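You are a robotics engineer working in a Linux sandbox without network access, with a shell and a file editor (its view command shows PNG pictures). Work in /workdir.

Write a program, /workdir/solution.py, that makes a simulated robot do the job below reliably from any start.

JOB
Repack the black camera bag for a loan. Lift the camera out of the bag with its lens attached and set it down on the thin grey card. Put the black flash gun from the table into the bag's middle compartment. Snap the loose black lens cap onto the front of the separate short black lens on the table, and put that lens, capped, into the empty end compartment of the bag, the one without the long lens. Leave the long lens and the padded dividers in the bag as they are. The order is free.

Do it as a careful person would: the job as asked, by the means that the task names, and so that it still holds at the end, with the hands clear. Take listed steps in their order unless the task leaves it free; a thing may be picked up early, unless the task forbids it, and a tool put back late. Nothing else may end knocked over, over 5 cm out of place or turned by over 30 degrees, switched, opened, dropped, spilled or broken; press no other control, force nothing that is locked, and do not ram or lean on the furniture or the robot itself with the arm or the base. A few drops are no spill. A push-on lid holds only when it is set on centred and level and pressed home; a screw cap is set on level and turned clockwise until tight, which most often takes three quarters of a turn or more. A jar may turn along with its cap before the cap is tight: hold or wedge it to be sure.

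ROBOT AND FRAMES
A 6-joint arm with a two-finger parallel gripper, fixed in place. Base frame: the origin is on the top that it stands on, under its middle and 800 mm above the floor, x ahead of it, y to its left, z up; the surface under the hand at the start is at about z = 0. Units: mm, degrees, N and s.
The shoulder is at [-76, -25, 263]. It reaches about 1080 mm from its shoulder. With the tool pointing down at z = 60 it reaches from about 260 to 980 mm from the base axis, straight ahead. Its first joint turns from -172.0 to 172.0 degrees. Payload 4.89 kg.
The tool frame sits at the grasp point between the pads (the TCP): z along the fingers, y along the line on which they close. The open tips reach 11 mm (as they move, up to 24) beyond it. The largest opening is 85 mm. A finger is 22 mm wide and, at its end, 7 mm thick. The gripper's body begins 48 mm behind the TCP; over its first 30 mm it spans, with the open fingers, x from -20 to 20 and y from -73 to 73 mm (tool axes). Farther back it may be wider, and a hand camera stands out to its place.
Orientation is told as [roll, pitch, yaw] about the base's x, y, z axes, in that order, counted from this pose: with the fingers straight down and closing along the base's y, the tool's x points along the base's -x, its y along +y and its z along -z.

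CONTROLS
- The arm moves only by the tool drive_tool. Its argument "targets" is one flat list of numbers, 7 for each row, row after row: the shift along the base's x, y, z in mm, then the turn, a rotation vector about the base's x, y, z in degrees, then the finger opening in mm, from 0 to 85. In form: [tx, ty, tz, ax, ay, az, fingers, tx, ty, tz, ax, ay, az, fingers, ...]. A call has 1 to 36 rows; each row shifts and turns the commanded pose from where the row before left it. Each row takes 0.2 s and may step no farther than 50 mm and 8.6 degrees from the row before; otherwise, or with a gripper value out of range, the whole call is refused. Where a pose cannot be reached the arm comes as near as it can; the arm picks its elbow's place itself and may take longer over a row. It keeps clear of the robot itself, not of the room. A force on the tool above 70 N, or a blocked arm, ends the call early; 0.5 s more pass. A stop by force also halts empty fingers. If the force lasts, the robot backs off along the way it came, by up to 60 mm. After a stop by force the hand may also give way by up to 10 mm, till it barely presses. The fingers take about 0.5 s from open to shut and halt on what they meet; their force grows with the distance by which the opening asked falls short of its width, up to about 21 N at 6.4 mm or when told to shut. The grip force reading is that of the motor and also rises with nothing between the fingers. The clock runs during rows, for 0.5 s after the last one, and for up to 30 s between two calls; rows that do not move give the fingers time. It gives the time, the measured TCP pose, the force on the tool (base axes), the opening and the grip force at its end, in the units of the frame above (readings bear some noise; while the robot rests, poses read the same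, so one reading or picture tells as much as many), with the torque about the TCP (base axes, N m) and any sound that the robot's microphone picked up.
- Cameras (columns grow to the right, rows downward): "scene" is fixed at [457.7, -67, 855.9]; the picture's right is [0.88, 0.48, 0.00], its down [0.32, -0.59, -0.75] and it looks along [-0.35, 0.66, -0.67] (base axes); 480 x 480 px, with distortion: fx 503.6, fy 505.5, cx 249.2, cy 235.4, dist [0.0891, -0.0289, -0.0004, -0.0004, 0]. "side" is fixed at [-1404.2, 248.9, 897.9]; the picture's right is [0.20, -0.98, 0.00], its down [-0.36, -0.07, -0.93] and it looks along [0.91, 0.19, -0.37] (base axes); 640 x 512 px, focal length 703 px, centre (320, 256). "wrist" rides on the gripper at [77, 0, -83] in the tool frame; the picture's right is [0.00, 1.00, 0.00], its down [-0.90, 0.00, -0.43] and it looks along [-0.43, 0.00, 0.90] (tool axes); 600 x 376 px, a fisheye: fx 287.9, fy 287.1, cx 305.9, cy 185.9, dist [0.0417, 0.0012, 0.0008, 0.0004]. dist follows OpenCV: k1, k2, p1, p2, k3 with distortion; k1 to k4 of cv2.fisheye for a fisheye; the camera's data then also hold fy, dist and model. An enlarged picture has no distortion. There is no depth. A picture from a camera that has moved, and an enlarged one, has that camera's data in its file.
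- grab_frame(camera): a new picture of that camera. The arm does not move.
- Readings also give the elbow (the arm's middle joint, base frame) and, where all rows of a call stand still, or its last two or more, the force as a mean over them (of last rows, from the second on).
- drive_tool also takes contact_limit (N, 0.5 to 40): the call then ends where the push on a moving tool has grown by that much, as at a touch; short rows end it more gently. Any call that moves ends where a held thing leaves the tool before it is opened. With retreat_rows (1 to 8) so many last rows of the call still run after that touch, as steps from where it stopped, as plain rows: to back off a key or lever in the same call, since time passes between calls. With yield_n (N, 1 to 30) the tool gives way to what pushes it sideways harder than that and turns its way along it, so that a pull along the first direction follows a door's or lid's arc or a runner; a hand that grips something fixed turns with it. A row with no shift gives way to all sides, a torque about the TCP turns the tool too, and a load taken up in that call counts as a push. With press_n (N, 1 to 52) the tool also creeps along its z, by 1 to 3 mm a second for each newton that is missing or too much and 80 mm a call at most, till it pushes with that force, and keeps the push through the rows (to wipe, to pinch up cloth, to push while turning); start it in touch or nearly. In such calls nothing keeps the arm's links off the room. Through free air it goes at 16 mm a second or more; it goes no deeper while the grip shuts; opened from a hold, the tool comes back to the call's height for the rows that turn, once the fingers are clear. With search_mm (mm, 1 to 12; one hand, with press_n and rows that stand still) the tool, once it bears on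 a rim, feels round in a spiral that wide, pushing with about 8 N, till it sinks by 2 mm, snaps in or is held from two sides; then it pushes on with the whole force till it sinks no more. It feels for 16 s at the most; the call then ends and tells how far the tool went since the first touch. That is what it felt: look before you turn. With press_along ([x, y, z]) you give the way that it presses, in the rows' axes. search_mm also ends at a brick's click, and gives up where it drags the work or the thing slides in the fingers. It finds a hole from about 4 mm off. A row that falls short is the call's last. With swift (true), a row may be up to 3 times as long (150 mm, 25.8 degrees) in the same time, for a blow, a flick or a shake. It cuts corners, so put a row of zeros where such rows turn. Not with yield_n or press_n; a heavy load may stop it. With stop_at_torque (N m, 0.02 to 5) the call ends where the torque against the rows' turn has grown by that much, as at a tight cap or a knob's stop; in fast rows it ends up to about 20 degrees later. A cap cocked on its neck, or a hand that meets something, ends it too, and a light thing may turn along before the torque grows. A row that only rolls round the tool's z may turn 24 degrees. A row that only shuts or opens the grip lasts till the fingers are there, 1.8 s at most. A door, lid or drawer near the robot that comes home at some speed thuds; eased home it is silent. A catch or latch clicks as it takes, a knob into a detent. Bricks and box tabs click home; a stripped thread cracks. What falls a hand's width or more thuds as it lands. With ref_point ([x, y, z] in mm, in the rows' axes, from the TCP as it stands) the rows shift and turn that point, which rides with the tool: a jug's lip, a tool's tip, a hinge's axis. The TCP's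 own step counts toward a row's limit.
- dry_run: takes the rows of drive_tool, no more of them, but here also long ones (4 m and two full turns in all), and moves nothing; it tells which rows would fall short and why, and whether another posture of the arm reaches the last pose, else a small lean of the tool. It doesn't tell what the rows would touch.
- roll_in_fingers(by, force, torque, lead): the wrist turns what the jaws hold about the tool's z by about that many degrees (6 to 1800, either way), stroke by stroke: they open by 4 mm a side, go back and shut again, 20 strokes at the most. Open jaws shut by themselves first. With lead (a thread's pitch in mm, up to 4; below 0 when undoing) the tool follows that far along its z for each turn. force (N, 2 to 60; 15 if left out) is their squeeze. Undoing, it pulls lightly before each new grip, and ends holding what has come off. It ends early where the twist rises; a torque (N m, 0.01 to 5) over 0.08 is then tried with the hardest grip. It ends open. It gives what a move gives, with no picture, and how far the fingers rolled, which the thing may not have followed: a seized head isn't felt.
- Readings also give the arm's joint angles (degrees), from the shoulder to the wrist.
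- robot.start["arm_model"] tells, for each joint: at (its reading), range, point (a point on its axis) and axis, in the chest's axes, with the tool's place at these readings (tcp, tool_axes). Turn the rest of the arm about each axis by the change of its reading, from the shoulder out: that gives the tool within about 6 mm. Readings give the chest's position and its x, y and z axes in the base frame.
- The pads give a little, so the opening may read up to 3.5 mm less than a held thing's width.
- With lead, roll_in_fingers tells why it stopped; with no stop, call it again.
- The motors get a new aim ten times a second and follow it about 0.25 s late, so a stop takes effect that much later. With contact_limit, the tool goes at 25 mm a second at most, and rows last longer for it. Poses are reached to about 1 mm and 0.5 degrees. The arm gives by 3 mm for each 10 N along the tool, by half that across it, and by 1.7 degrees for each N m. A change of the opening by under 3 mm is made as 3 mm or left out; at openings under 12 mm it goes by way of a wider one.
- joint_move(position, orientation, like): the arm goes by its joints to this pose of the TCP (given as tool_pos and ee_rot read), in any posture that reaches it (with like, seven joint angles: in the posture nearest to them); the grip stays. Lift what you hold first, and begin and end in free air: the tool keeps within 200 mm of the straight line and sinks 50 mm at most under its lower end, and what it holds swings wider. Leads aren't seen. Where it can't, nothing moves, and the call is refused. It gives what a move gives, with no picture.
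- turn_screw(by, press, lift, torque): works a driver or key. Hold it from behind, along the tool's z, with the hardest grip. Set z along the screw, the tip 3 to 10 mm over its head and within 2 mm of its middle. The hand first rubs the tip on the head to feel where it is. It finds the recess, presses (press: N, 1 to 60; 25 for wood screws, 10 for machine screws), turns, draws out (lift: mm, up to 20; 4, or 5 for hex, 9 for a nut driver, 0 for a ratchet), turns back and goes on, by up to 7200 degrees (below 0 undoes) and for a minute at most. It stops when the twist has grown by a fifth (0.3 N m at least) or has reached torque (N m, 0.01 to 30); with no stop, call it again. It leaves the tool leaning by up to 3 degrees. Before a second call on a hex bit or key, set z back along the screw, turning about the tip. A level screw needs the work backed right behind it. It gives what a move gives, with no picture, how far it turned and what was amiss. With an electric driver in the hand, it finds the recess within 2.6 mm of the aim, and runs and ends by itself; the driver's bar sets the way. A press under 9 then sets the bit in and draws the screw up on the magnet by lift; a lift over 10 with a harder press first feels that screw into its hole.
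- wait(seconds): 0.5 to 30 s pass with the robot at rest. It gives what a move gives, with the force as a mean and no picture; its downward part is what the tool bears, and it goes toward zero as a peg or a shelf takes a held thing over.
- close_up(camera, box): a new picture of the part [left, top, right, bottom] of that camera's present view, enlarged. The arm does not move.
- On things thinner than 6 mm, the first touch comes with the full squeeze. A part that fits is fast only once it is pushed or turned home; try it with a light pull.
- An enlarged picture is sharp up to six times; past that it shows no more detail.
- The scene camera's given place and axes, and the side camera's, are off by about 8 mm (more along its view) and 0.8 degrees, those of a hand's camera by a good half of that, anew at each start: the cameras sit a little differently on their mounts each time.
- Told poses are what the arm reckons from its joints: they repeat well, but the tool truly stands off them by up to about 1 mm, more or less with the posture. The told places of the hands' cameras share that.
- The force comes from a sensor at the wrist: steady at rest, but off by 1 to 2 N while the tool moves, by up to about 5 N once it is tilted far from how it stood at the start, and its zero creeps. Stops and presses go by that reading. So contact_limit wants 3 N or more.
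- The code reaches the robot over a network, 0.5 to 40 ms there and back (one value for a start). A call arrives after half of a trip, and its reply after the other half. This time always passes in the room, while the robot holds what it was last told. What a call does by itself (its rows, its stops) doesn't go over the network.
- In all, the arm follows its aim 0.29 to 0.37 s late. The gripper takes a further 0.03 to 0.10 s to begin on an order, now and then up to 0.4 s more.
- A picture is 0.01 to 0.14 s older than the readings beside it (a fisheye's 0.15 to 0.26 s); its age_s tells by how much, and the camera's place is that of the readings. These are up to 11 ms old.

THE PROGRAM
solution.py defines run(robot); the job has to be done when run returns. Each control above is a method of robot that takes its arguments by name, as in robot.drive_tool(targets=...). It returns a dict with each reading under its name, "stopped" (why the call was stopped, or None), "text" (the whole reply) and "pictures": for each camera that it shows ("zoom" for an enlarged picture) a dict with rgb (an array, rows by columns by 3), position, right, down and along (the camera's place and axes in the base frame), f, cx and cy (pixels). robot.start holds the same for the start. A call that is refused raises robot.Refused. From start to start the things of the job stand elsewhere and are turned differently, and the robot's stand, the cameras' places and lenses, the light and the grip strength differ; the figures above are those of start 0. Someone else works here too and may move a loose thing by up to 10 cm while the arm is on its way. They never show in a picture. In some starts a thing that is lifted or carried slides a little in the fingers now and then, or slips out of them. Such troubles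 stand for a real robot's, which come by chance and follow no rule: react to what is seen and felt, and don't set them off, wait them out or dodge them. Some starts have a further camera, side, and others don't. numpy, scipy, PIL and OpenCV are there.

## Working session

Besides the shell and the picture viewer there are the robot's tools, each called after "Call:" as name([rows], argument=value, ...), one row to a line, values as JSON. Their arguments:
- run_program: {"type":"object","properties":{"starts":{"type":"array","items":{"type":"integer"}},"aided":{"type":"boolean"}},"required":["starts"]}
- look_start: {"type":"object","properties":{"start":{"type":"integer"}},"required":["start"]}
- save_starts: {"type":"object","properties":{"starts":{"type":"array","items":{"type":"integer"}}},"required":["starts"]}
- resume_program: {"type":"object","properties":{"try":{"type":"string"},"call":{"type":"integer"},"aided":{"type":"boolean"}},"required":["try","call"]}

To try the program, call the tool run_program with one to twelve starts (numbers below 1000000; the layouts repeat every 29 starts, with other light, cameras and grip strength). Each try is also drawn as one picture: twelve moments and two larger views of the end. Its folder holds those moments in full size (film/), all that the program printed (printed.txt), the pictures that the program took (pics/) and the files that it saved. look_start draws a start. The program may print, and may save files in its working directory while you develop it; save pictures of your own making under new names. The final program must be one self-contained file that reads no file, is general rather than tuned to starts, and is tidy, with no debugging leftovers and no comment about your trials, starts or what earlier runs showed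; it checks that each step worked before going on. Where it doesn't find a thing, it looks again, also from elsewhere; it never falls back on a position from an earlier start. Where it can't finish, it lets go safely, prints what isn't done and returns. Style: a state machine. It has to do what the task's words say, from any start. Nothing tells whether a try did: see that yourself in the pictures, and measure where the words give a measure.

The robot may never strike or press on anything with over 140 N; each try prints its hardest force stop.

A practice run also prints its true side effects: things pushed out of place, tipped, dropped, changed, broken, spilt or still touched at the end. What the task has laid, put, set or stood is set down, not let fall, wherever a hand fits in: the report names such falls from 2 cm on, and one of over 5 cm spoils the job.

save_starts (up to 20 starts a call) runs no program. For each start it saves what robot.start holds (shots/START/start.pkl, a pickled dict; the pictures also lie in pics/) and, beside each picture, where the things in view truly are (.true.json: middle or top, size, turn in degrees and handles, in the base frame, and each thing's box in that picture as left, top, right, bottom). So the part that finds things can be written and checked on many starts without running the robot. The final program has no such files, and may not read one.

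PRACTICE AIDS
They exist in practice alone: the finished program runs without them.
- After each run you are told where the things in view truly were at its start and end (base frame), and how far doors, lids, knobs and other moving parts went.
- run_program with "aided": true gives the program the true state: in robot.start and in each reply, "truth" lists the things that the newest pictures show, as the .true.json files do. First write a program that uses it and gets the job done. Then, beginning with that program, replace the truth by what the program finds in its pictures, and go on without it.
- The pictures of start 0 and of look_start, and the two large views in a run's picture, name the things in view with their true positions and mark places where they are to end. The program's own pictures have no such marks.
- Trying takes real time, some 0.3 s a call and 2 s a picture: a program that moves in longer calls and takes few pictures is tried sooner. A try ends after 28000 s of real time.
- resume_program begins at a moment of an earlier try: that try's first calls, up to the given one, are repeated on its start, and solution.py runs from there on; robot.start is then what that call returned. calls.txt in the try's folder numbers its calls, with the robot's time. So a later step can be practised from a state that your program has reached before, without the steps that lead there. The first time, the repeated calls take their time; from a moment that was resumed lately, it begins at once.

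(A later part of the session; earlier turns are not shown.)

```bash
cd /workdir && awk '{printf "%s:%s%s ", $1, $2, ($4=="drive_tool"?"":($4=="grab_frame"?"G":"Z"))}' runs/051_start3035/calls.txt | cut -c1-2400; ls runs/051_start3035/pics/*.png | sed 's/.*\///' | tr '\n' ' '
```

```text
1:3.1 2:3.2G 3:8.3 4:8.3G 5:11.9 6:11.9G 7:15.9 8:16.0G 9:22.5 10:22.6G 11:23.9 12:26.5 13:26.5G 14:28.8 15:32.7 16:33.8 17:33.9G 18:36.0 19:36.9 20:38.3 21:40.0 22:42.4 23:42.4G 24:44.3 25:46.4 26:47.5 27:49.3 28:50.6 29:50.7G 30:53.2 31:54.6 32:56.9 33:58.6 34:60.3 35:61.9 36:63.0 37:71.0 38:71.0G 39:74.9 40:74.9G 41:76.2 42:77.7 43:77.7G 44:80.9 45:82.9 46:84.7 47:86.6 48:87.8 49:90.9 50:91.0G 51:94.8 52:94.8G 53:99.6 54:99.6G 55:102.1 56:102.1G 57:104.3 58:104.3G 59:105.8 60:107.6 61:107.6G 62:111.2 63:112.7 64:114.4 65:116.9 66:118.9 67:120.4 68:122.6 69:124.0 70:126.7 71:130.5 72:130.5G 73:135.1 74:135.1G 75:137.8 76:137.8G 77:139.1 78:140.6 79:140.6G 80:143.8 81:146.0 82:147.8 83:150.0 84:151.1 85:153.7 86:153.7G 87:157.2 88:157.3G 89:159.7 90:163.6 91:167.9 92:170.4 93:175.7 94:177.7 95:179.4 96:183.5 97:183.6G 98:187.4 99:187.4G 100:190.6 101:190.6G 102:191.8 103:193.4 104:193.4G 105:197.0 106:199.0 107:200.7 108:203.9 109:205.5 110:207.0 111:208.9 112:210.3 113:213.0 114:216.6 115:216.6G 116:221.1 117:221.1G 118:223.9 119:224.0G 120:225.2 121:227.5 122:227.6G 123:231.1 124:232.5 125:234.4 126:236.6 127:237.8 128:241.3 129:241.4G 130:245.0 131:245.0G 132:247.1 133:252.1 134:256.4 135:258.9 136:264.2 137:266.2 138:267.3 139:272.3 140:272.3G 141:276.9 142:276.9G 143:279.7 144:279.7G 145:280.9 146:282.5 147:282.5G 148:286.1 149:287.4 150:289.1 151:293.3 152:294.9 153:296.4 154:298.5 155:299.8 156:302.6 157:306.1 158:306.2G 159:310.5 160:310.5G 161:313.2 162:313.3G 163:314.5 164:316.9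 165:316.9G 166:320.6 167:322.7 168:324.4 169:326.1 170:327.2 171:330.6 172:330.6G 173:334.9 174:334.9G 175:337.6 176:337.6G 177:338.9 178:341.2 179:341.2G 180:345.0 181:346.5 182:348.5 183:351.7 184:353.4 185:355.6 186:356.7 187:360.1 188:360.1G 189:363.9 190:363.9G 191:366.6 192:366.6G 193:367.8 194:369.4 195:369.4G 196:373.1 197:374.5 198:376.2 199:378.7 200:380.6 201:382.2 202:384.3 203:385.7 204:388.4 205:391.8 206:391.8G 207:395.9 208:395.9G 209:398.6 210:398.6G 211:399.8 212:401.4 213:401.4G 214:404.6 215:406.6 216:408.5 217:412.7 218:420.6 219:424.8 220:428.4 221:429.7 222:434.2 223:437.6 224:438.7 225:440.9 226:440.9G 227:441.8Z 228:444.4 229:444.4G 230:447.1 231:447.2G 232:447.4Z 233:448.6 234:451.3 235:453.7 236:455.0 237:456.7 238:459.1 239:464.8 240:464.9G 241:466.4 242:469.1 243:470.4 244:472.8 245:474.5 246:474.5G 247:480.8 248:480.8G 249:484.5 250:484.5G 251
000_scene.png 000_side.png 000_wrist.png 002_wrist.png 005_wrist.png 007_wrist.png 010_wrist.png 013_wrist.png 016_wrist.png 022_wrist.png 029_wrist.png 036_wrist.png 048_wrist.png 050_wrist.png 054_wrist.png 063_wrist.png 065_wrist.png 068_wrist.png 070_wrist.png 072_wrist.png 076_wrist.png 090_wrist.png 093_wrist.png 095_wrist.png 098_wrist.png 107_wrist.png 109_wrist.png 120_wrist.png 123_wrist.png 125_wrist.png 128_wrist.png 141_wrist.png 143_wrist.png 146_wrist.png 149_wrist.png 157_wrist.png 159_wrist.png 170_wrist.png 172_wrist.png 174_wrist.png 178_wrist.png 190_wrist.png 192_wrist.png 195_wrist.png 198_wrist.png 206_wrist.png 208_wrist.png 210_wrist.png 213_wrist.png 223_wrist.png 225_wrist.png 227_wrist.png 231_wrist.png 243_wrist.png 245_wrist.png 247_wrist.png 250_wrist.png 265_wrist.png 266_zoom.png 268_wrist.png 270_wrist.png 271_zoom.png 280_wrist.png 286_wrist.png 288_wrist.png 290_wrist.png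 293_wrist.png 301_wrist.png 303_wrist.png 306_wrist.png 319_wrist.png 320_zoom.png 
```

View /workdir/runs/051_start3035/film.png

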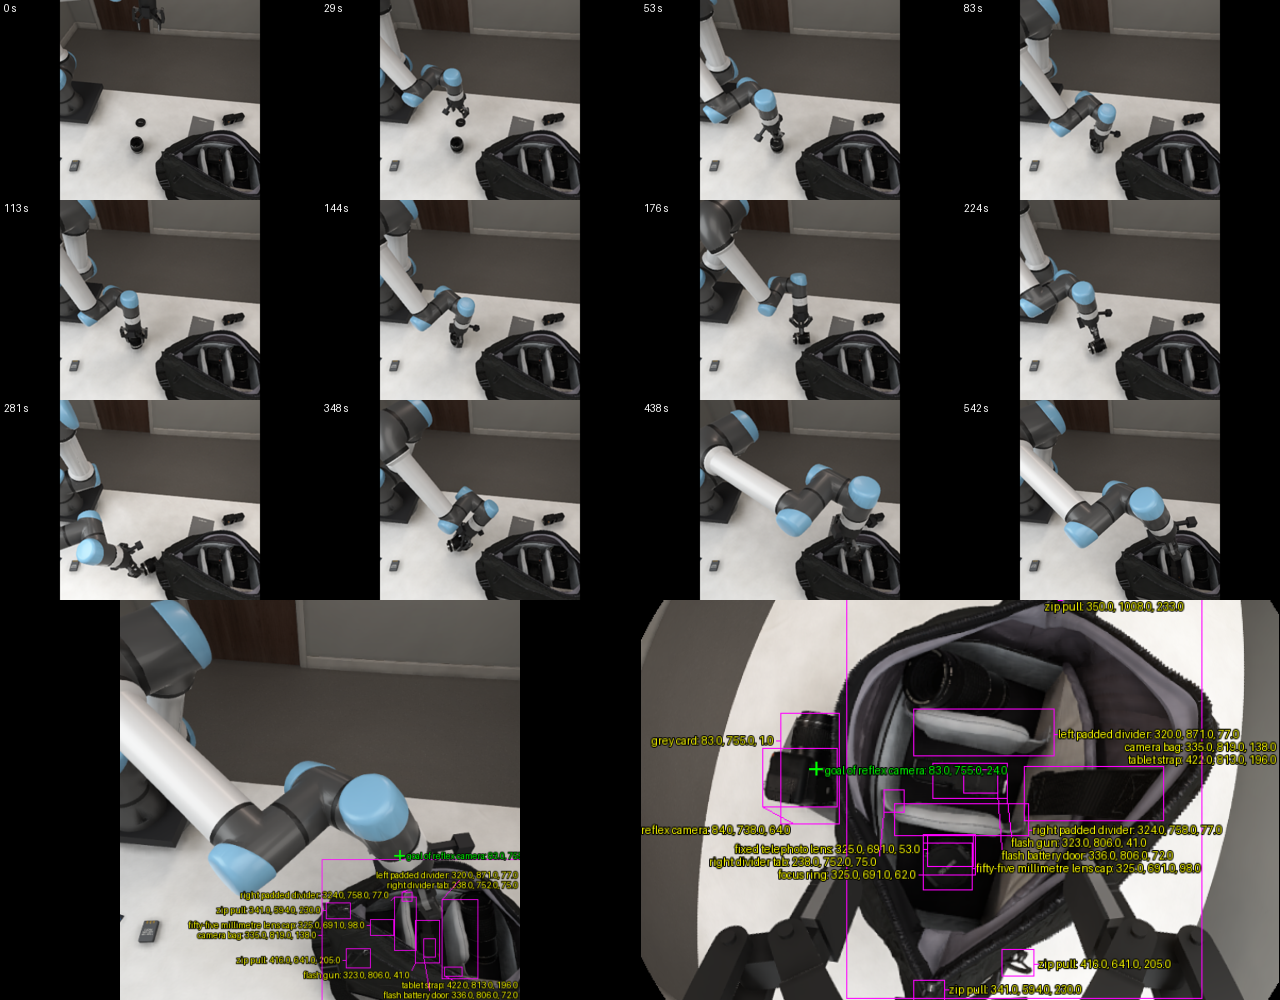

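```bash
cd /workdir && cat > solution.py <<'E'
def run(robot):
    r=robot.start; print(r['tool_pos'], r['ee_rot'], r['opening'], r['stopped'], [l for l in r['text'].split('\n') if 'heard' in l])
E
```

```text
(no output)
```

Call:
resume_program(try="051_start3035", call=126)

```text
start 3035: the program ran to its end; ended at 237 s after 0 calls; force stops 0; side effects: none; picture: runs/053_start3035/film.png
truly, at the start (base frame, mm): reflex camera middle [267.0, 805.0, 74.0], turned -139.0 degrees; grey card middle [83.0, 755.0, 1.0], turned -100.0 degrees; flash gun middle [2.0, 917.0, 30.0], turned -56.0 degrees; fixed telephoto lens middle [231.0, 419.0, 42.0], turned 88.0 degrees
truly, at the end (base frame, mm): reflex camera middle [267.0, 805.0, 74.0], turned -139.0 degrees; grey card middle [83.0, 755.0, 1.0], turned -100.0 degrees; flash gun middle [2.0, 917.0, 30.0], turned -56.0 degrees; fixed telephoto lens middle [327.0, 497.0, 33.0], turned -144.0 degrees; focus ring middle [322.0, 504.0, 33.0], turned to 2.9 degrees (shut 0.0, open 150.0); fixed telephoto aperture ring middle [344.0, 473.0, 33.0], turned to 0.1 degrees (shut 0.0, open 45.0); fifty-five millimetre lens cap middle [301.0, 533.0, 33.0], turned 36.0 degrees; zip pull middle [290.0, 560.0, 49.0], turned -91.0 degrees; zip pull middle [341.0, 593.0, 231.0], turned -84.0 degrees; zip pull middle [212.0, 620.0, 60.0], turned -169.0 degrees; zip pull middle [416.0, 641.0, 205.0], turned -70.0 degrees; right divider tab middle [238.0, 752.0, 76.0], turned to 0.0 degrees (shut -70.0, open 70.0); battery door middle [268.0, 764.0, 115.0], turned to 0.0 degrees (shut 0.0, open 110.0); right padded divider middle [324.0, 758.0, 78.0], turned -90.0 degrees; camera battery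 middle [356.0, 124.0, 7.0], turned -82.0 degrees; card door middle [244.0, 797.0, 136.0], turned to -0.0 degrees (shut 0.0, open 120.0)
truly, parts that move: card door turns from 0 (shut) to 120 (open) degrees: -0 at the start, -0 to -0 on the way, -0 at the end; battery door turns from 0 (shut) to 110 (open) degrees: 0 at the start, 0 to 0 on the way, 0 at the end; camera power switch turns from 0 (shut) to 35 (open) degrees: 0 at the start, 0 to 0 on the way, 0 at the end; right divider tab turns from -70 (shut) to 70 (open) degrees: 0 at the start, 0 to 0 on the way, 0 at the end; zoom ring turns from 0 (shut) to 70 (open) degrees: 0 at the start, 0 to 0 on the way, 0 at the end; focus ring turns from 0 (shut) to 150 (open) degrees: 0 at the start, 0 to 2.9 on the way, 2.9 at the end; fixed telephoto aperture ring turns from 0 (shut) to 45 (open) degrees: 0 at the start, 0 to 0.1 on the way, 0.1 at the end
[229.0, 421.2, 186.3] [-0.2, -18.7, -60.1] 0.0 stopped in row 8: the held thing left the tool; the commanded pose is now the measured one ['heard: thud']
```

Call:
resume_program(try="051_start3035", call=169)

```text
start 3035: the program ran to its end; ended at 327 s after 0 calls; force stops 0; side effects: prime lens focus is still touched; picture: runs/054_start3035/film.png
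truly, at the start (base frame, mm): reflex camera middle [267.0, 805.0, 74.0], turned -139.0 degrees; grey card middle [83.0, 755.0, 1.0], turned -100.0 degrees; flash gun middle [2.0, 917.0, 30.0], turned -56.0 degrees; fixed telephoto lens middle [231.0, 419.0, 42.0], turned 88.0 degrees
truly, at the end (base frame, mm): reflex camera middle [267.0, 805.0, 74.0], turned -140.0 degrees; grey card middle [83.0, 755.0, 1.0], turned -100.0 degrees; flash gun middle [2.0, 917.0, 30.0], turned -56.0 degrees; fixed telephoto lens middle [233.0, 416.0, 177.0], turned -134.0 degrees; focus ring middle [229.0, 422.0, 183.0], turned to 2.7 degrees (shut 0.0, open 150.0); fifty-five millimetre lens cap middle [215.0, 446.0, 206.0], turned 48.0 degrees; fixed telephoto aperture ring middle [244.0, 396.0, 159.0], turned to 0.0 degrees (shut 0.0, open 45.0); zip pull middle [341.0, 593.0, 231.0], turned -84.0 degrees; zip pull middle [290.0, 560.0, 49.0], turned -91.0 degrees; zip pull middle [212.0, 620.0, 60.0], turned -169.0 degrees; zip pull middle [416.0, 641.0, 205.0], turned -70.0 degrees; right divider tab middle [238.0, 752.0, 76.0], turned to 0.0 degrees (shut -70.0, open 70.0); battery door middle [268.0, 764.0, 115.0], turned to 0.0 degrees (shut 0.0, open 110.0); right padded divider middle [324.0, 758.0, 78.0], turned -90.0 degrees; camera battery middle [356.0, 124.0, 7.0], turned -82.0 degrees; card door middle [244.0, 797.0, 136.0], turned to -0.0 degrees (shut 0.0, open 120.0)
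truly, parts that move: focus ring turns from 0 (shut) to 150 (open) degrees: 2.9 at the start, 2.6 to 2.9 on the way, 2.7 at the end; fixed telephoto aperture ring turns from 0 (shut) to 45 (open) degrees: 0.1 at the start, 0 to 0.1 on the way, 0 at the end; right divider tab turns from -70 (shut) to 70 (open) degrees: 0 at the start, 0 to 0 on the way, 0 at the end; battery door turns from 0 (shut) to 110 (open) degrees: 0 at the start, 0 to 0 on the way, 0 at the end; card door turns from 0 (shut) to 120 (open) degrees: -0 at the start, -0 to -0 on the way, -0 at the end; camera power switch turns from 0 (shut) to 35 (open) degrees: 0 at the start, 0 to 0 on the way, 0 at the end; zoom ring turns from 0 (shut) to 70 (open) degrees: 0 at the start, 0 to 0 on the way, 0 at the end
[231.2, 418.3, 193.7] [0.3, -0.4, -60.0] 65.9 None []
```

```bash
cd /workdir && cp dev/good_051.py solution.py && wc -l solution.py
```

```text
1508 solution.py
```

Call:
run_program(starts=[3042,3043,3044,3045,3046,3047,3048,3049,3050,3051,3052,3053])

```text
start 3042: the program ran to its end; ended at 196 s after 96 calls; force stops 0; side effects: none; picture: runs/055_start3042/film.png
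truly, at the start (base frame, mm): reflex camera middle [793.0, 416.0, 74.0], turned 176.0 degrees; grey card middle [310.0, 431.0, 1.0], turned -15.0 degrees; flash gun middle [685.0, 682.0, 30.0], turned -101.0 degrees; fixed telephoto lens middle [466.0, 156.0, 42.0], turned 57.0 degrees
truly, at the end (base frame, mm): reflex camera middle [306.0, 415.0, 64.0], turned -96.0 degrees; grey card middle [310.0, 431.0, 1.0], turned -15.0 degrees; flash gun middle [853.0, 359.0, 41.0], turned 67.0 degrees; fixed telephoto lens middle [755.0, 293.0, 53.0], turned 61.0 degrees; tablet strap middle [908.0, 312.0, 196.0], its own corners [[894.0, 343.0, 127.0], [864.0, 309.0, 127.0], [919.0, 284.0, 259.0], [956.0, 305.0, 268.0]], 57% lying open; zip pull middle [696.0, 214.0, 230.0], turned -129.0 degrees; zip pull middle [783.0, 194.0, 205.0], turned -115.0 degrees; camera bag middle [851.0, 377.0, 138.0]; fifty-five millimetre lens cap middle [755.0, 293.0, 98.0], turned -131.0 degrees; right padded divider middle [801.0, 343.0, 77.0], turned -135.0 degrees; zip pull middle [996.0, 500.0, 233.0], turned 36.0 degrees; flash battery door middle [862.0, 349.0, 72.0], turned to -0.0 degrees (shut 0.0, open 120.0); right divider tab middle [736.0, 399.0, 75.0], turned to 0.2 degrees (shut -70.0, open 70.0); focus ring middle [755.0, 293.0, 62.0], turned to 0.0 degrees (shut 0.0, open 150.0); right divider front hook tape middle [729.0, 410.0, 75.0], turned to -0.2 degrees (shut -25.0, open 25.0); left padded divider middle [878.0, 425.0, 77.0], turned -135.0 degrees
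truly, parts that move: card door turns from 0 (shut) to 120 (open) degrees: -0 at the start, -0 to -0 on the way, -0 at the end; battery door turns from 0 (shut) to 110 (open) degrees: 0 at the start, 0 to 0 on the way, 0 at the end; camera power switch turns from 0 (shut) to 35 (open) degrees: 0 at the start, 0 to 0 on the way, 0 at the end; mode dial turns from 0 (shut) to 180 (open) degrees: 0 at the start, 0 to 0 on the way, 0 at the end; right divider tab turns from -70 (shut) to 70 (open) degrees: 0 at the start, -2.3 to 0.2 on the way, 0.2 at the end; focus ring turns from 0 (shut) to 150 (open) degrees: 0 at the start, 0 to 0 on the way, 0 at the end; fixed telephoto aperture ring turns from 0 (shut) to 45 (open) degrees: 0 at the start, 0 to 0 on the way, 0 at the end; zoom ring turns from 0 (shut) to 70 (open) degrees: 0 at the start, 0 to 0.2 on the way, 0.2 at the end
The bag is repacked.

start 3043: the program ran to its end; ended at 198 s after 98 calls; force stops 0; side effects: none; picture: runs/055_start3043/film.png
truly, at the start (base frame, mm): reflex camera middle [793.0, 416.0, 74.0], turned 176.0 degrees; grey card middle [310.0, 428.0, 1.0], turned -78.0 degrees; flash gun middle [685.0, 682.0, 30.0], turned -101.0 degrees; fixed telephoto lens middle [498.0, 181.0, 42.0], turned -28.0 degrees
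truly, at the end (base frame, mm): reflex camera middle [293.0, 426.0, 64.0], turned -160.0 degrees; grey card middle [310.0, 428.0, 1.0], turned -78.0 degrees; flash gun middle [853.0, 360.0, 41.0], turned 64.0 degrees; fixed telephoto lens middle [755.0, 295.0, 53.0], turned -24.0 degrees; tablet strap middle [908.0, 312.0, 196.0], its own corners [[893.0, 343.0, 128.0], [864.0, 309.0, 128.0], [919.0, 284.0, 259.0], [956.0, 306.0, 268.0]], 55% lying open; zip pull middle [696.0, 214.0, 231.0], turned -129.0 degrees; zip pull middle [782.0, 195.0, 205.0], turned -115.0 degrees; camera bag middle [851.0, 378.0, 138.0]; fifty-five millimetre lens cap middle [755.0, 295.0, 98.0], turned -130.0 degrees; right padded divider middle [800.0, 343.0, 77.0], turned -135.0 degrees; zip pull middle [995.0, 501.0, 233.0], turned 36.0 degrees; flash battery door middle [862.0, 351.0, 73.0], turned to -0.0 degrees (shut 0.0, open 120.0); right divider tab middle [736.0, 399.0, 75.0], turned to -0.2 degrees (shut -70.0, open 70.0); focus ring middle [755.0, 295.0, 62.0], turned to 0.0 degrees (shut 0.0, open 150.0); right divider front hook tape middle [729.0, 410.0, 75.0], turned to 0.2 degrees (shut -25.0, open 25.0); left padded divider middle [877.0, 425.0, 77.0], turned -135.0 degrees
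truly, parts that move: card door turns from 0 (shut) to 120 (open) degrees: -0 at the start, -0 to -0 on the way, -0 at the end; battery door turns from 0 (shut) to 110 (open) degrees: 0 at the start, 0 to 0 on the way, 0 at the end; right divider tab turns from -70 (shut) to 70 (open) degrees: 0 at the start, -3.1 to 0 on the way, -0.2 at the end; zoom ring turns from 0 (shut) to 70 (open) degrees: 0 at the start, 0 to 0.3 on the way, 0.2 at the end; mode dial turns from 0 (shut) to 180 (open) degrees: 0 at the start, 0 to 0 on the way, 0 at the end; focus ring turns from 0 (shut) to 150 (open) degrees: 0 at the start, 0 to 0 on the way, 0 at the end; fixed telephoto aperture ring turns from 0 (shut) to 45 (open) degrees: 0 at the start, 0 to 0 on the way, 0 at the end; zoom sleeve slides from 0 (shut) to -30 (open) mm: -0 at the start, -0.3 to -0 on the way, -0.3 at the end
The bag is repacked.

start 3044: the program ran to its end; ended at 187 s after 95 calls; force stops 0; side effects: none; picture: runs/055_start3044/film.png
truly, at the start (base frame, mm): reflex camera middle [758.0, 380.0, 74.0], turned 176.0 degrees; grey card middle [385.0, 475.0, 1.0], turned 132.0 degrees; flash gun middle [649.0, 647.0, 30.0], turned -101.0 degrees; fixed telephoto lens middle [438.0, 73.0, 42.0], turned -178.0 degrees
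truly, at the end (base frame, mm): reflex camera middle [372.0, 464.0, 64.0], turned -129.0 degrees; grey card middle [385.0, 475.0, 1.0], turned 132.0 degrees; flash gun middle [818.0, 325.0, 41.0], turned 63.0 degrees; fixed telephoto lens middle [718.0, 258.0, 53.0], turned -175.0 degrees; tablet strap middle [873.0, 276.0, 196.0], its own corners [[858.0, 308.0, 127.0], [829.0, 273.0, 127.0], [884.0, 249.0, 259.0], [921.0, 270.0, 268.0]], 57% lying open; zip pull middle [661.0, 179.0, 230.0], turned -129.0 degrees; zip pull middle [747.0, 159.0, 205.0], turned -115.0 degrees; camera bag middle [816.0, 342.0, 138.0]; fifty-five millimetre lens cap middle [718.0, 258.0, 97.0], turned -132.0 degrees; right padded divider middle [765.0, 307.0, 77.0], turned -135.0 degrees; zip pull middle [960.0, 465.0, 233.0], turned 36.0 degrees; flash battery door middle [827.0, 316.0, 72.0], turned to -0.0 degrees (shut 0.0, open 120.0); right divider tab middle [701.0, 364.0, 75.0], turned to -0.1 degrees (shut -70.0, open 70.0); right divider front hook tape middle [694.0, 374.0, 75.0], turned to 0.1 degrees (shut -25.0, open 25.0); focus ring middle [718.0, 258.0, 62.0], turned to 0.0 degrees (shut 0.0, open 150.0); left padded divider middle [842.0, 390.0, 77.0], turned -135.0 degrees
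truly, parts that move: card door turns from 0 (shut) to 120 (open) degrees: -0 at the start, -0 to -0 on the way, -0 at the end; battery door turns from 0 (shut) to 110 (open) degrees: 0 at the start, 0 to 0 on the way, 0 at the end; right divider tab turns from -70 (shut) to 70 (open) degrees: 0 at the start, -0.8 to 0 on the way, -0.1 at the end; zoom ring turns from 0 (shut) to 70 (open) degrees: 0 at the start, 0 to 0.1 on the way, 0.1 at the end; mode dial turns from 0 (shut) to 180 (open) degrees: 0 at the start, 0 to 0 on the way, 0 at the end; focus ring turns from 0 (shut) to 150 (open) degrees: 0 at the start, 0 to 0 on the way, 0 at the end; fixed telephoto aperture ring turns from 0 (shut) to 45 (open) degrees: 0 at the start, 0 to 0 on the way, 0 at the end; flash lock wheel turns from 0 (shut) to 120 (open) degrees: 0 at the start, 0 to 0 on the way, -0 at the end
The bag is repacked.

start 3045: the program ran to its end; ended at 204 s after 105 calls; force stops 0; side effects: none; picture: runs/055_start3045/film.png
truly, at the start (base frame, mm): reflex camera middle [267.0, 805.0, 74.0], turned -139.0 degrees; grey card middle [52.0, 722.0, 1.0], turned 179.0 degrees; flash gun middle [2.0, 917.0, 30.0], turned -56.0 degrees; fixed telephoto lens middle [261.0, 385.0, 42.0], turned 111.0 degrees; zip pull middle [341.0, 593.0, 231.0], turned -84.0 degrees; focus ring middle [261.0, 385.0, 51.0], turned to 0.0 degrees (shut 0.0, open 150.0); zip pull middle [416.0, 641.0, 205.0], turned -70.0 degrees; fixed telephoto aperture ring middle [261.0, 385.0, 13.0], turned to 0.0 degrees (shut 0.0, open 45.0); zip pull middle [290.0, 560.0, 49.0], turned -91.0 degrees
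truly, at the end (base frame, mm): reflex camera middle [51.0, 706.0, 64.0], turned -83.0 degrees; grey card middle [52.0, 722.0, 1.0], turned 179.0 degrees; flash gun middle [350.0, 806.0, 41.0], turned 106.0 degrees; fixed telephoto lens middle [326.0, 690.0, 53.0], turned 115.0 degrees; tablet strap middle [422.0, 813.0, 196.0], its own corners [[389.0, 824.0, 127.0], [393.0, 779.0, 127.0], [450.0, 801.0, 259.0], [460.0, 842.0, 268.0]], 55% lying open; zip pull middle [341.0, 593.0, 230.0], turned -84.0 degrees; zip pull middle [416.0, 641.0, 205.0], turned -70.0 degrees; camera bag middle [335.0, 819.0, 138.0]; fifty-five millimetre lens cap middle [326.0, 690.0, 98.0], turned -85.0 degrees; right padded divider middle [324.0, 758.0, 77.0], turned -90.0 degrees; zip pull middle [350.0, 1008.0, 233.0], turned 81.0 degrees; flash battery door middle [363.0, 805.0, 72.0], turned to -0.0 degrees (shut 0.0, open 120.0); right divider tab middle [238.0, 752.0, 75.0], turned to -0.0 degrees (shut -70.0, open 70.0); focus ring middle [326.0, 690.0, 62.0], turned to 0.8 degrees (shut 0.0, open 150.0); right divider front hook tape middle [226.0, 755.0, 75.0], turned to 0.0 degrees (shut -25.0, open 25.0); left padded divider middle [320.0, 871.0, 77.0], turned -90.0 degrees
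truly, parts that move: focus ring turns from 0 (shut) to 150 (open) degrees: 0 at the start, 0 to 0.8 on the way, 0.8 at the end; fixed telephoto aperture ring turns from 0 (shut) to 45 (open) degrees: 0 at the start, 0 to 0 on the way, 0 at the end; card door turns from 0 (shut) to 120 (open) degrees: -0 at the start, -0 to -0 on the way, -0 at the end; battery door turns from 0 (shut) to 110 (open) degrees: 0 at the start, 0 to 0 on the way, 0 at the end; right divider tab turns from -70 (shut) to 70 (open) degrees: 0 at the start, -1.1 to 0 on the way, -0 at the end; zoom ring turns from 0 (shut) to 70 (open) degrees: 0 at the start, 0 to 0.3 on the way, 0.3 at the end; mode dial turns from 0 (shut) to 180 (open) degrees: 0 at the start, 0 to 0 on the way, 0 at the end; battery door latch slides from 0 (shut) to 4 (open) mm: 0 at the start, 0 to 0 on the way, 0 at the end
Setback in STOW_FLASH: the flash gun slipped out of the fingers
The bag is repacked.

start 3046: the program ran to its end; ended at 274 s after 137 calls; force stops 0; side effects: none; picture: runs/055_start3046/film.png
truly, at the start (base frame, mm): reflex camera middle [793.0, 416.0, 74.0], turned 176.0 degrees; grey card middle [463.0, 585.0, 1.0], turned 170.0 degrees; flash gun middle [685.0, 682.0, 30.0], turned -101.0 degrees; fixed telephoto lens middle [519.0, 156.0, 42.0], turned 179.0 degrees; zip pull middle [696.0, 214.0, 231.0], turned -129.0 degrees; fifty-five millimetre lens cap middle [368.0, 269.0, 2.0], turned -135.0 degrees
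truly, at the end (base frame, mm): reflex camera middle [461.0, 569.0, 64.0], turned -92.0 degrees; grey card middle [463.0, 585.0, 1.0], turned 170.0 degrees; flash gun middle [853.0, 361.0, 41.0], turned 60.0 degrees; fixed telephoto lens middle [752.0, 292.0, 53.0], turned 108.0 degrees; tablet strap middle [908.0, 312.0, 196.0], its own corners [[893.0, 343.0, 127.0], [864.0, 309.0, 127.0], [919.0, 284.0, 259.0], [956.0, 306.0, 268.0]], 57% lying open; zip pull middle [696.0, 214.0, 230.0], turned -129.0 degrees; zip pull middle [783.0, 194.0, 205.0], turned -115.0 degrees; camera bag middle [851.0, 378.0, 138.0]; fifty-five millimetre lens cap middle [752.0, 292.0, 98.0], turned 155.0 degrees; right padded divider middle [801.0, 343.0, 77.0], turned -135.0 degrees; zip pull middle [996.0, 501.0, 233.0], turned 36.0 degrees; flash battery door middle [862.0, 352.0, 72.0], turned to -0.0 degrees (shut 0.0, open 120.0); right divider tab middle [736.0, 399.0, 75.0], turned to 0.0 degrees (shut -70.0, open 70.0); right divider front hook tape middle [729.0, 410.0, 75.0], turned to -0.0 degrees (shut -25.0, open 25.0); focus ring middle [752.0, 292.0, 62.0], turned to 2.2 degrees (shut 0.0, open 150.0); left padded divider middle [877.0, 425.0, 77.0], turned -135.0 degrees
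truly, parts that move: card door turns from 0 (shut) to 120 (open) degrees: -0 at the start, -0 to -0 on the way, -0 at the end; battery door turns from 0 (shut) to 110 (open) degrees: 0 at the start, 0 to 0 on the way, 0 at the end; right divider tab turns from -70 (shut) to 70 (open) degrees: 0 at the start, -0.8 to 0 on the way, 0 at the end; zoom ring turns from 0 (shut) to 70 (open) degrees: 0 at the start, 0 to 0.1 on the way, 0.1 at the end; mode dial turns from 0 (shut) to 180 (open) degrees: 0 at the start, 0 to 0 on the way, 0 at the end; focus ring turns from 0 (shut) to 150 (open) degrees: 0 at the start, 0 to 2.2 on the way, 2.2 at the end; fixed telephoto aperture ring turns from 0 (shut) to 45 (open) degrees: 0 at the start, 0 to 0.1 on the way, 0 at the end; zoom sleeve slides from 0 (shut) to -30 (open) mm: -0 at the start, -0.5 to -0 on the way, -0.5 at the end
Setback in STOW_LENS: the short lens slipped out of the fingers
The bag is repacked.

start 3047: the program ran to its end; ended at 212 s after 106 calls; force stops 0; side effects: none; picture: runs/055_start3047/film.png
truly, at the start (base frame, mm): reflex camera middle [267.0, 805.0, 74.0], turned -139.0 degrees; grey card middle [6.0, 704.0, 1.0], turned 55.0 degrees; flash gun middle [2.0, 917.0, 30.0], turned -56.0 degrees; fixed telephoto lens middle [227.0, 419.0, 42.0], turned 11.0 degrees; zip pull middle [341.0, 593.0, 231.0], turned -84.0 degrees
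truly, at the end (base frame, mm): reflex camera middle [19.0, 693.0, 64.0], turned -25.0 degrees; grey card middle [6.0, 704.0, 1.0], turned 55.0 degrees; flash gun middle [342.0, 806.0, 41.0], turned 108.0 degrees; fixed telephoto lens middle [326.0, 691.0, 53.0], turned 9.0 degrees; tablet strap middle [422.0, 813.0, 196.0], its own corners [[389.0, 824.0, 127.0], [393.0, 779.0, 127.0], [450.0, 801.0, 259.0], [460.0, 842.0, 268.0]], 57% lying open; zip pull middle [341.0, 593.0, 230.0], turned -84.0 degrees; zip pull middle [416.0, 641.0, 205.0], turned -70.0 degrees; camera bag middle [335.0, 819.0, 138.0]; fifty-five millimetre lens cap middle [326.0, 691.0, 97.0], turned -91.0 degrees; right padded divider middle [324.0, 758.0, 77.0], turned -90.0 degrees; zip pull middle [350.0, 1008.0, 233.0], turned 81.0 degrees; flash battery door middle [355.0, 807.0, 72.0], turned to -0.0 degrees (shut 0.0, open 120.0); right divider tab middle [238.0, 752.0, 75.0], turned to -0.0 degrees (shut -70.0, open 70.0); focus ring middle [326.0, 691.0, 62.0], turned to 1.2 degrees (shut 0.0, open 150.0); right divider front hook tape middle [226.0, 755.0, 75.0], turned to 0.0 degrees (shut -25.0, open 25.0); left padded divider middle [320.0, 871.0, 77.0], turned -90.0 degrees
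truly, parts that move: card door turns from 0 (shut) to 120 (open) degrees: -0 at the start, -0 to -0 on the way, -0 at the end; battery door turns from 0 (shut) to 110 (open) degrees: 0 at the start, 0 to 0 on the way, 0 at the end; right divider tab turns from -70 (shut) to 70 (open) degrees: 0 at the start, -0.4 to 0 on the way, -0 at the end; zoom ring turns from 0 (shut) to 70 (open) degrees: 0 at the start, 0 to 0.2 on the way, 0.1 at the end; mode dial turns from 0 (shut) to 180 (open) degrees: 0 at the start, 0 to 0 on the way, 0 at the end; focus ring turns from 0 (shut) to 150 (open) degrees: 0 at the start, 0 to 1.3 on the way, 1.2 at the end; fixed telephoto aperture ring turns from 0 (shut) to 45 (open) degrees: 0 at the start, 0 to 0 on the way, 0 at the end; battery door latch slides from 0 (shut) to 4 (open) mm: 0 at the start, 0 to 0 on the way, 0 at the end
Setback in PICK_FLASH: the flash gun slipped out of the fingers
The bag is repacked.

start 3048: the program ran to its end; ended at 194 s after 96 calls; force stops 0; side effects: none; picture: runs/055_start3048/film.png
truly, at the start (base frame, mm): reflex camera middle [793.0, 416.0, 74.0], turned 176.0 degrees; grey card middle [509.0, 540.0, 1.0], turned 81.0 degrees; flash gun middle [685.0, 682.0, 30.0], turned -101.0 degrees; fixed telephoto lens middle [491.0, 129.0, 42.0], turned -78.0 degrees; zip pull middle [696.0, 214.0, 231.0], turned -129.0 degrees; zip pull middle [783.0, 194.0, 205.0], turned -115.0 degrees; focus ring middle [491.0, 129.0, 51.0], turned to 0.0 degrees (shut 0.0, open 150.0)
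truly, at the end (base frame, mm): reflex camera middle [486.0, 542.0, 64.0], turned 178.0 degrees; grey card middle [509.0, 540.0, 1.0], turned 81.0 degrees; flash gun middle [854.0, 360.0, 41.0], turned 68.0 degrees; fixed telephoto lens middle [753.0, 292.0, 53.0], turned -73.0 degrees; tablet strap middle [908.0, 312.0, 196.0], its own corners [[893.0, 343.0, 127.0], [864.0, 309.0, 127.0], [919.0, 284.0, 259.0], [956.0, 306.0, 268.0]], 57% lying open; zip pull middle [696.0, 214.0, 230.0], turned -129.0 degrees; zip pull middle [783.0, 194.0, 205.0], turned -115.0 degrees; camera bag middle [851.0, 378.0, 138.0]; fifty-five millimetre lens cap middle [753.0, 292.0, 98.0], turned -129.0 degrees; right padded divider middle [801.0, 343.0, 77.0], turned -135.0 degrees; zip pull middle [996.0, 501.0, 233.0], turned 36.0 degrees; flash battery door middle [863.0, 351.0, 72.0], turned to -0.0 degrees (shut 0.0, open 120.0); right divider tab middle [736.0, 399.0, 75.0], turned to 0.2 degrees (shut -70.0, open 70.0); right divider front hook tape middle [729.0, 410.0, 75.0], turned to -0.2 degrees (shut -25.0, open 25.0); focus ring middle [753.0, 292.0, 62.0], turned to 1.0 degrees (shut 0.0, open 150.0); left padded divider middle [877.0, 425.0, 77.0], turned -135.0 degrees
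truly, parts that move: focus ring turns from 0 (shut) to 150 (open) degrees: 0 at the start, 0 to 1 on the way, 1 at the end; card door turns from 0 (shut) to 120 (open) degrees: -0 at the start, -0 to -0 on the way, -0 at the end; battery door turns from 0 (shut) to 110 (open) degrees: 0 at the start, 0 to 0 on the way, 0 at the end; right divider tab turns from -70 (shut) to 70 (open) degrees: 0 at the start, -1.6 to 0.2 on the way, 0.2 at the end; zoom ring turns from 0 (shut) to 70 (open) degrees: 0 at the start, 0 to 0.1 on the way, 0.1 at the end; mode dial turns from 0 (shut) to 180 (open) degrees: 0 at the start, 0 to 0 on the way, 0 at the end; fixed telephoto aperture ring turns from 0 (shut) to 45 (open) degrees: 0 at the start, 0 to 0 on the way, 0 at the end; zoom sleeve slides from 0 (shut) to -30 (open) mm: -0 at the start, -0.3 to -0 on the way, -0.3 at the end
The bag is repacked.

start 3049: the program ran to its end; ended at 182 s after 93 calls; force stops 0; side effects: none; picture: runs/055_start3049/film.png
truly, at the start (base frame, mm): reflex camera middle [267.0, 805.0, 74.0], turned -139.0 degrees; grey card middle [23.0, 704.0, 1.0], turned 112.0 degrees; flash gun middle [2.0, 917.0, 30.0], turned -56.0 degrees; fixed telephoto lens middle [191.0, 417.0, 42.0], turned -74.0 degrees; zip pull middle [341.0, 593.0, 231.0], turned -84.0 degrees; focus ring middle [191.0, 417.0, 51.0], turned to 0.0 degrees (shut 0.0, open 150.0); zip pull middle [416.0, 641.0, 205.0], turned -70.0 degrees; fixed telephoto aperture ring middle [191.0, 417.0, 13.0], turned to 0.0 degrees (shut 0.0, open 45.0); zip pull middle [290.0, 560.0, 49.0], turned -91.0 degrees
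truly, at the end (base frame, mm): reflex camera middle [7.0, 698.0, 64.0], turned -148.0 degrees; grey card middle [23.0, 704.0, 1.0], turned 112.0 degrees; flash gun middle [338.0, 808.0, 41.0], turned 117.0 degrees; fixed telephoto lens middle [327.0, 691.0, 53.0], turned -71.0 degrees; tablet strap middle [422.0, 813.0, 196.0], its own corners [[389.0, 824.0, 127.0], [393.0, 779.0, 127.0], [449.0, 801.0, 259.0], [460.0, 842.0, 268.0]], 55% lying open; zip pull middle [341.0, 594.0, 230.0], turned -84.0 degrees; zip pull middle [416.0, 641.0, 205.0], turned -70.0 degrees; camera bag middle [335.0, 819.0, 138.0]; fifty-five millimetre lens cap middle [327.0, 691.0, 98.0], turned -86.0 degrees; right padded divider middle [324.0, 758.0, 77.0], turned -90.0 degrees; zip pull middle [350.0, 1008.0, 233.0], turned 81.0 degrees; flash battery door middle [351.0, 808.0, 72.0], turned to -0.0 degrees (shut 0.0, open 120.0); right divider tab middle [238.0, 752.0, 75.0], turned to -0.1 degrees (shut -70.0, open 70.0); focus ring middle [327.0, 691.0, 62.0], turned to 0.1 degrees (shut 0.0, open 150.0); right divider front hook tape middle [226.0, 755.0, 75.0], turned to 0.1 degrees (shut -25.0, open 25.0); left padded divider middle [320.0, 871.0, 77.0], turned -90.0 degrees
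truly, parts that move: focus ring turns from 0 (shut) to 150 (open) degrees: 0 at the start, 0 to 0.2 on the way, 0.1 at the end; fixed telephoto aperture ring turns from 0 (shut) to 45 (open) degrees: 0 at the start, 0 to 0 on the way, 0 at the end; card door turns from 0 (shut) to 120 (open) degrees: -0 at the start, -0 to -0 on the way, -0 at the end; battery door turns from 0 (shut) to 110 (open) degrees: 0 at the start, 0 to 0 on the way, 0 at the end; camera power switch turns from 0 (shut) to 35 (open) degrees: 0 at the start, 0 to 0 on the way, 0 at the end; mode dial turns from 0 (shut) to 180 (open) degrees: 0 at the start, 0 to 0 on the way, 0 at the end; right divider tab turns from -70 (shut) to 70 (open) degrees: 0 at the start, -2.1 to 0 on the way, -0.1 at the end; zoom ring turns from 0 (shut) to 70 (open) degrees: 0 at the start, 0 to 0.1 on the way, 0.1 at the end
The bag is repacked.

start 3050: the program ran to its end; ended at 189 s after 94 calls; force stops 0; side effects: none; picture: runs/055_start3050/film.png
truly, at the start (base frame, mm): reflex camera middle [793.0, 416.0, 74.0], turned 176.0 degrees; grey card middle [524.0, 541.0, 1.0], turned 34.0 degrees; flash gun middle [685.0, 682.0, 30.0], turned -101.0 degrees; fixed telephoto lens middle [457.0, 182.0, 42.0], turned -30.0 degrees; right bag compartment top [739.0, 275.0, 12.0], turned -135.0 degrees; zip pull middle [696.0, 214.0, 231.0], turned -129.0 degrees; zip pull middle [783.0, 194.0, 205.0], turned -115.0 degrees
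truly, at the end (base frame, mm): reflex camera middle [511.0, 552.0, 64.0], turned 147.0 degrees; grey card middle [524.0, 541.0, 1.0], turned 34.0 degrees; flash gun middle [841.0, 372.0, 41.0], turned 66.0 degrees; middle bag compartment top [828.0, 390.0, 11.0], turned -135.0 degrees; fixed telephoto lens middle [754.0, 293.0, 53.0], turned -27.0 degrees; tablet strap middle [908.0, 312.0, 195.0], its own corners [[893.0, 343.0, 127.0], [864.0, 309.0, 127.0], [919.0, 284.0, 259.0], [956.0, 306.0, 268.0]], 57% lying open; zip pull middle [696.0, 214.0, 230.0], turned -129.0 degrees; zip pull middle [783.0, 194.0, 205.0], turned -115.0 degrees; camera bag middle [851.0, 378.0, 138.0]; fifty-five millimetre lens cap middle [754.0, 293.0, 97.0], turned -131.0 degrees; right padded divider middle [801.0, 343.0, 77.0], turned -135.0 degrees; zip pull middle [996.0, 501.0, 233.0], turned 36.0 degrees; flash battery door middle [851.0, 364.0, 72.0], turned to -0.0 degrees (shut 0.0, open 120.0); right divider tab middle [736.0, 399.0, 75.0], turned to 0.1 degrees (shut -70.0, open 70.0); focus ring middle [754.0, 293.0, 62.0], turned to 0.0 degrees (shut 0.0, open 150.0); right divider front hook tape middle [729.0, 410.0, 75.0], turned to -0.1 degrees (shut -25.0, open 25.0)
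truly, parts that move: card door turns from 0 (shut) to 120 (open) degrees: -0 at the start, -0 to -0 on the way, -0 at the end; battery door turns from 0 (shut) to 110 (open) degrees: 0 at the start, 0 to 0 on the way, 0 at the end; camera power switch turns from 0 (shut) to 35 (open) degrees: 0 at the start, 0 to 0 on the way, 0 at the end; mode dial turns from 0 (shut) to 180 (open) degrees: 0 at the start, 0 to 0 on the way, 0 at the end; right divider tab turns from -70 (shut) to 70 (open) degrees: 0 at the start, -2.2 to 0.1 on the way, 0.1 at the end; focus ring turns from 0 (shut) to 150 (open) degrees: 0 at the start, 0 to 0 on the way, 0 at the end; fixed telephoto aperture ring turns from 0 (shut) to 45 (open) degrees: 0 at the start, 0 to 0 on the way, 0 at the end; flash lock wheel turns from 0 (shut) to 120 (open) degrees: 0 at the start, 0 to 0 on the way, 0 at the end
The bag is repacked.

start 3051: the program ran to its end; ended at 215 s after 110 calls; force stops 0; side effects: none; picture: runs/055_start3051/film.png
truly, at the start (base frame, mm): reflex camera middle [267.0, 805.0, 74.0], turned -139.0 degrees; grey card middle [49.0, 536.0, 1.0], turned -57.0 degrees; flash gun middle [2.0, 917.0, 30.0], turned -56.0 degrees; fixed telephoto lens middle [218.0, 387.0, 42.0], turned 3.0 degrees; zip pull middle [341.0, 593.0, 231.0], turned -84.0 degrees; zip pull middle [212.0, 620.0, 60.0], turned -169.0 degrees
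truly, at the end (base frame, mm): reflex camera middle [23.0, 519.0, 64.0], turned -140.0 degrees; grey card middle [49.0, 536.0, 1.0], turned -57.0 degrees; flash gun middle [349.0, 807.0, 41.0], turned 110.0 degrees; fixed telephoto lens middle [327.0, 691.0, 53.0], turned 9.0 degrees; tablet strap middle [422.0, 813.0, 196.0], its own corners [[389.0, 824.0, 127.0], [393.0, 779.0, 127.0], [449.0, 801.0, 259.0], [460.0, 842.0, 268.0]], 55% lying open; zip pull middle [341.0, 594.0, 230.0], turned -84.0 degrees; zip pull middle [416.0, 641.0, 205.0], turned -70.0 degrees; camera bag middle [335.0, 819.0, 138.0]; fifty-five millimetre lens cap middle [327.0, 691.0, 97.0], turned -84.0 degrees; right padded divider middle [324.0, 758.0, 77.0], turned -90.0 degrees; zip pull middle [350.0, 1008.0, 233.0], turned 81.0 degrees; flash battery door middle [362.0, 807.0, 72.0], turned to -0.0 degrees (shut 0.0, open 120.0); right divider tab middle [238.0, 752.0, 75.0], turned to -0.0 degrees (shut -70.0, open 70.0); focus ring middle [327.0, 691.0, 62.0], turned to 0.1 degrees (shut 0.0, open 150.0); right divider front hook tape middle [226.0, 755.0, 75.0], turned to 0.0 degrees (shut -25.0, open 25.0); left padded divider middle [320.0, 871.0, 77.0], turned -90.0 degrees
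truly, parts that move: card door turns from 0 (shut) to 120 (open) degrees: -0 at the start, -0 to -0 on the way, -0 at the end; battery door turns from 0 (shut) to 110 (open) degrees: 0 at the start, 0 to 0 on the way, 0 at the end; camera power switch turns from 0 (shut) to 35 (open) degrees: 0 at the start, 0 to 0 on the way, 0 at the end; mode dial turns from 0 (shut) to 180 (open) degrees: 0 at the start, 0 to 0 on the way, 0 at the end; right divider tab turns from -70 (shut) to 70 (open) degrees: 0 at the start, -3.1 to 0 on the way, -0 at the end; zoom ring turns from 0 (shut) to 70 (open) degrees: 0 at the start, 0 to 18.9 on the way, 18.8 at the end; focus ring turns from 0 (shut) to 150 (open) degrees: 0 at the start, 0 to 0.3 on the way, 0.1 at the end; fixed telephoto aperture ring turns from 0 (shut) to 45 (open) degrees: 0 at the start, 0 to 0 on the way, 0 at the end
Setback in STOW_LENS: the short lens slipped out of the fingers
The bag is repacked.

start 3052: the program ran to its end; ended at 201 s after 95 calls; force stops 0; side effects: none; picture: runs/055_start3052/film.png
truly, at the start (base frame, mm): reflex camera middle [758.0, 380.0, 74.0], turned 176.0 degrees; grey card middle [356.0, 414.0, 1.0], turned 161.0 degrees; flash gun middle [649.0, 647.0, 30.0], turned -101.0 degrees; fixed telephoto lens middle [445.0, 86.0, 42.0], turned 24.0 degrees; zip pull middle [661.0, 179.0, 231.0], turned -129.0 degrees; zip pull middle [747.0, 159.0, 205.0], turned -115.0 degrees; focus ring middle [445.0, 86.0, 51.0], turned to 0.0 degrees (shut 0.0, open 150.0); zip pull middle [588.0, 288.0, 60.0], turned 146.0 degrees; zip pull middle [601.0, 191.0, 49.0], turned -136.0 degrees
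truly, at the end (base frame, mm): reflex camera middle [413.0, 335.0, 64.0], turned -101.0 degrees; grey card middle [422.0, 367.0, 1.0], turned 162.0 degrees; flash gun middle [813.0, 327.0, 41.0], turned 63.0 degrees; fixed telephoto lens middle [719.0, 260.0, 53.0], turned 33.0 degrees; tablet strap middle [873.0, 276.0, 196.0], its own corners [[858.0, 308.0, 127.0], [829.0, 273.0, 127.0], [884.0, 249.0, 259.0], [921.0, 270.0, 268.0]], 57% lying open; zip pull middle [661.0, 179.0, 230.0], turned -129.0 degrees; zip pull middle [747.0, 159.0, 205.0], turned -115.0 degrees; camera bag middle [816.0, 342.0, 138.0]; fifty-five millimetre lens cap middle [719.0, 260.0, 98.0], turned -126.0 degrees; right padded divider middle [765.0, 307.0, 77.0], turned -135.0 degrees; zip pull middle [960.0, 465.0, 233.0], turned 36.0 degrees; flash battery door middle [822.0, 319.0, 72.0], turned to -0.0 degrees (shut 0.0, open 120.0); right divider tab middle [701.0, 363.0, 75.0], turned to -0.1 degrees (shut -70.0, open 70.0); focus ring middle [719.0, 260.0, 62.0], turned to 0.7 degrees (shut 0.0, open 150.0); right divider front hook tape middle [694.0, 374.0, 75.0], turned to 0.1 degrees (shut -25.0, open 25.0); left padded divider middle [842.0, 390.0, 77.0], turned -135.0 degrees
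truly, parts that move: focus ring turns from 0 (shut) to 150 (open) degrees: 0 at the start, 0 to 0.7 on the way, 0.7 at the end; card door turns from 0 (shut) to 120 (open) degrees: -0 at the start, -0 to -0 on the way, -0 at the end; battery door turns from 0 (shut) to 110 (open) degrees: 0 at the start, 0 to 0 on the way, 0 at the end; right divider tab turns from -70 (shut) to 70 (open) degrees: 0 at the start, -0.6 to 0 on the way, -0.1 at the end; zoom ring turns from 0 (shut) to 70 (open) degrees: 0 at the start, 0 to 0.1 on the way, 0.1 at the end; mode dial turns from 0 (shut) to 180 (open) degrees: 0 at the start, 0 to 0 on the way, 0 at the end; fixed telephoto aperture ring turns from 0 (shut) to 45 (open) degrees: 0 at the start, 0 to 0 on the way, 0 at the end; flash lock wheel turns from 0 (shut) to 120 (open) degrees: 0 at the start, 0 to 0 on the way, -0 at the end
The bag is repacked.

start 3053: the program ran to its end; ended at 199 s after 96 calls; force stops 0; side effects: none; picture: runs/055_start3053/film.png
truly, at the start (base frame, mm): reflex camera middle [267.0, 805.0, 74.0], turned -139.0 degrees; grey card middle [50.0, 613.0, 1.0], turned 70.0 degrees; flash gun middle [2.0, 917.0, 30.0], turned -56.0 degrees; fixed telephoto lens middle [212.0, 371.0, 42.0], turned -70.0 degrees
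truly, at the end (base frame, mm): reflex camera middle [65.0, 608.0, 64.0], turned -10.0 degrees; grey card middle [50.0, 613.0, 1.0], turned 70.0 degrees; flash gun middle [349.0, 807.0, 41.0], turned 113.0 degrees; fixed telephoto lens middle [325.0, 691.0, 53.0], turned -65.0 degrees; tablet strap middle [422.0, 813.0, 196.0], its own corners [[389.0, 824.0, 127.0], [393.0, 779.0, 127.0], [449.0, 801.0, 259.0], [460.0, 842.0, 268.0]], 55% lying open; zip pull middle [341.0, 594.0, 230.0], turned -84.0 degrees; zip pull middle [416.0, 641.0, 205.0], turned -70.0 degrees; camera bag middle [335.0, 819.0, 138.0]; fifty-five millimetre lens cap middle [325.0, 691.0, 98.0], turned -86.0 degrees; right padded divider middle [324.0, 758.0, 77.0], turned -90.0 degrees; zip pull middle [350.0, 1008.0, 233.0], turned 81.0 degrees; flash battery door middle [362.0, 807.0, 72.0], turned to -0.0 degrees (shut 0.0, open 120.0); right divider tab middle [238.0, 752.0, 75.0], turned to 0.0 degrees (shut -70.0, open 70.0); focus ring middle [325.0, 691.0, 62.0], turned to 0.4 degrees (shut 0.0, open 150.0); right divider front hook tape middle [226.0, 755.0, 75.0], turned to -0.0 degrees (shut -25.0, open 25.0); left padded divider middle [320.0, 871.0, 77.0], turned -90.0 degrees
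truly, parts that move: card door turns from 0 (shut) to 120 (open) degrees: -0 at the start, -0 to -0 on the way, -0 at the end; camera power switch turns from 0 (shut) to 35 (open) degrees: 0 at the start, 0 to 0 on the way, 0 at the end; shutter button slides from 0 (shut) to 2 (open) mm: -0 at the start, -0 to -0 on the way, -0 at the end; right divider front hook tape turns from -25 (shut) to 25 (open) degrees: -0 at the start, -0 to 1 on the way, -0 at the end; right divider tab turns from -70 (shut) to 70 (open) degrees: 0 at the start, -1.2 to 0 on the way, 0 at the end; mode dial turns from 0 (shut) to 180 (open) degrees: 0 at the start, 0 to 0 on the way, 0 at the end; battery door turns from 0 (shut) to 110 (open) degrees: 0 at the start, 0 to 0 on the way, 0 at the end; focus ring turns from 0 (shut) to 150 (open) degrees: 0 at the start, 0 to 0.4 on the way, 0.4 at the end
The bag is repacked.
```

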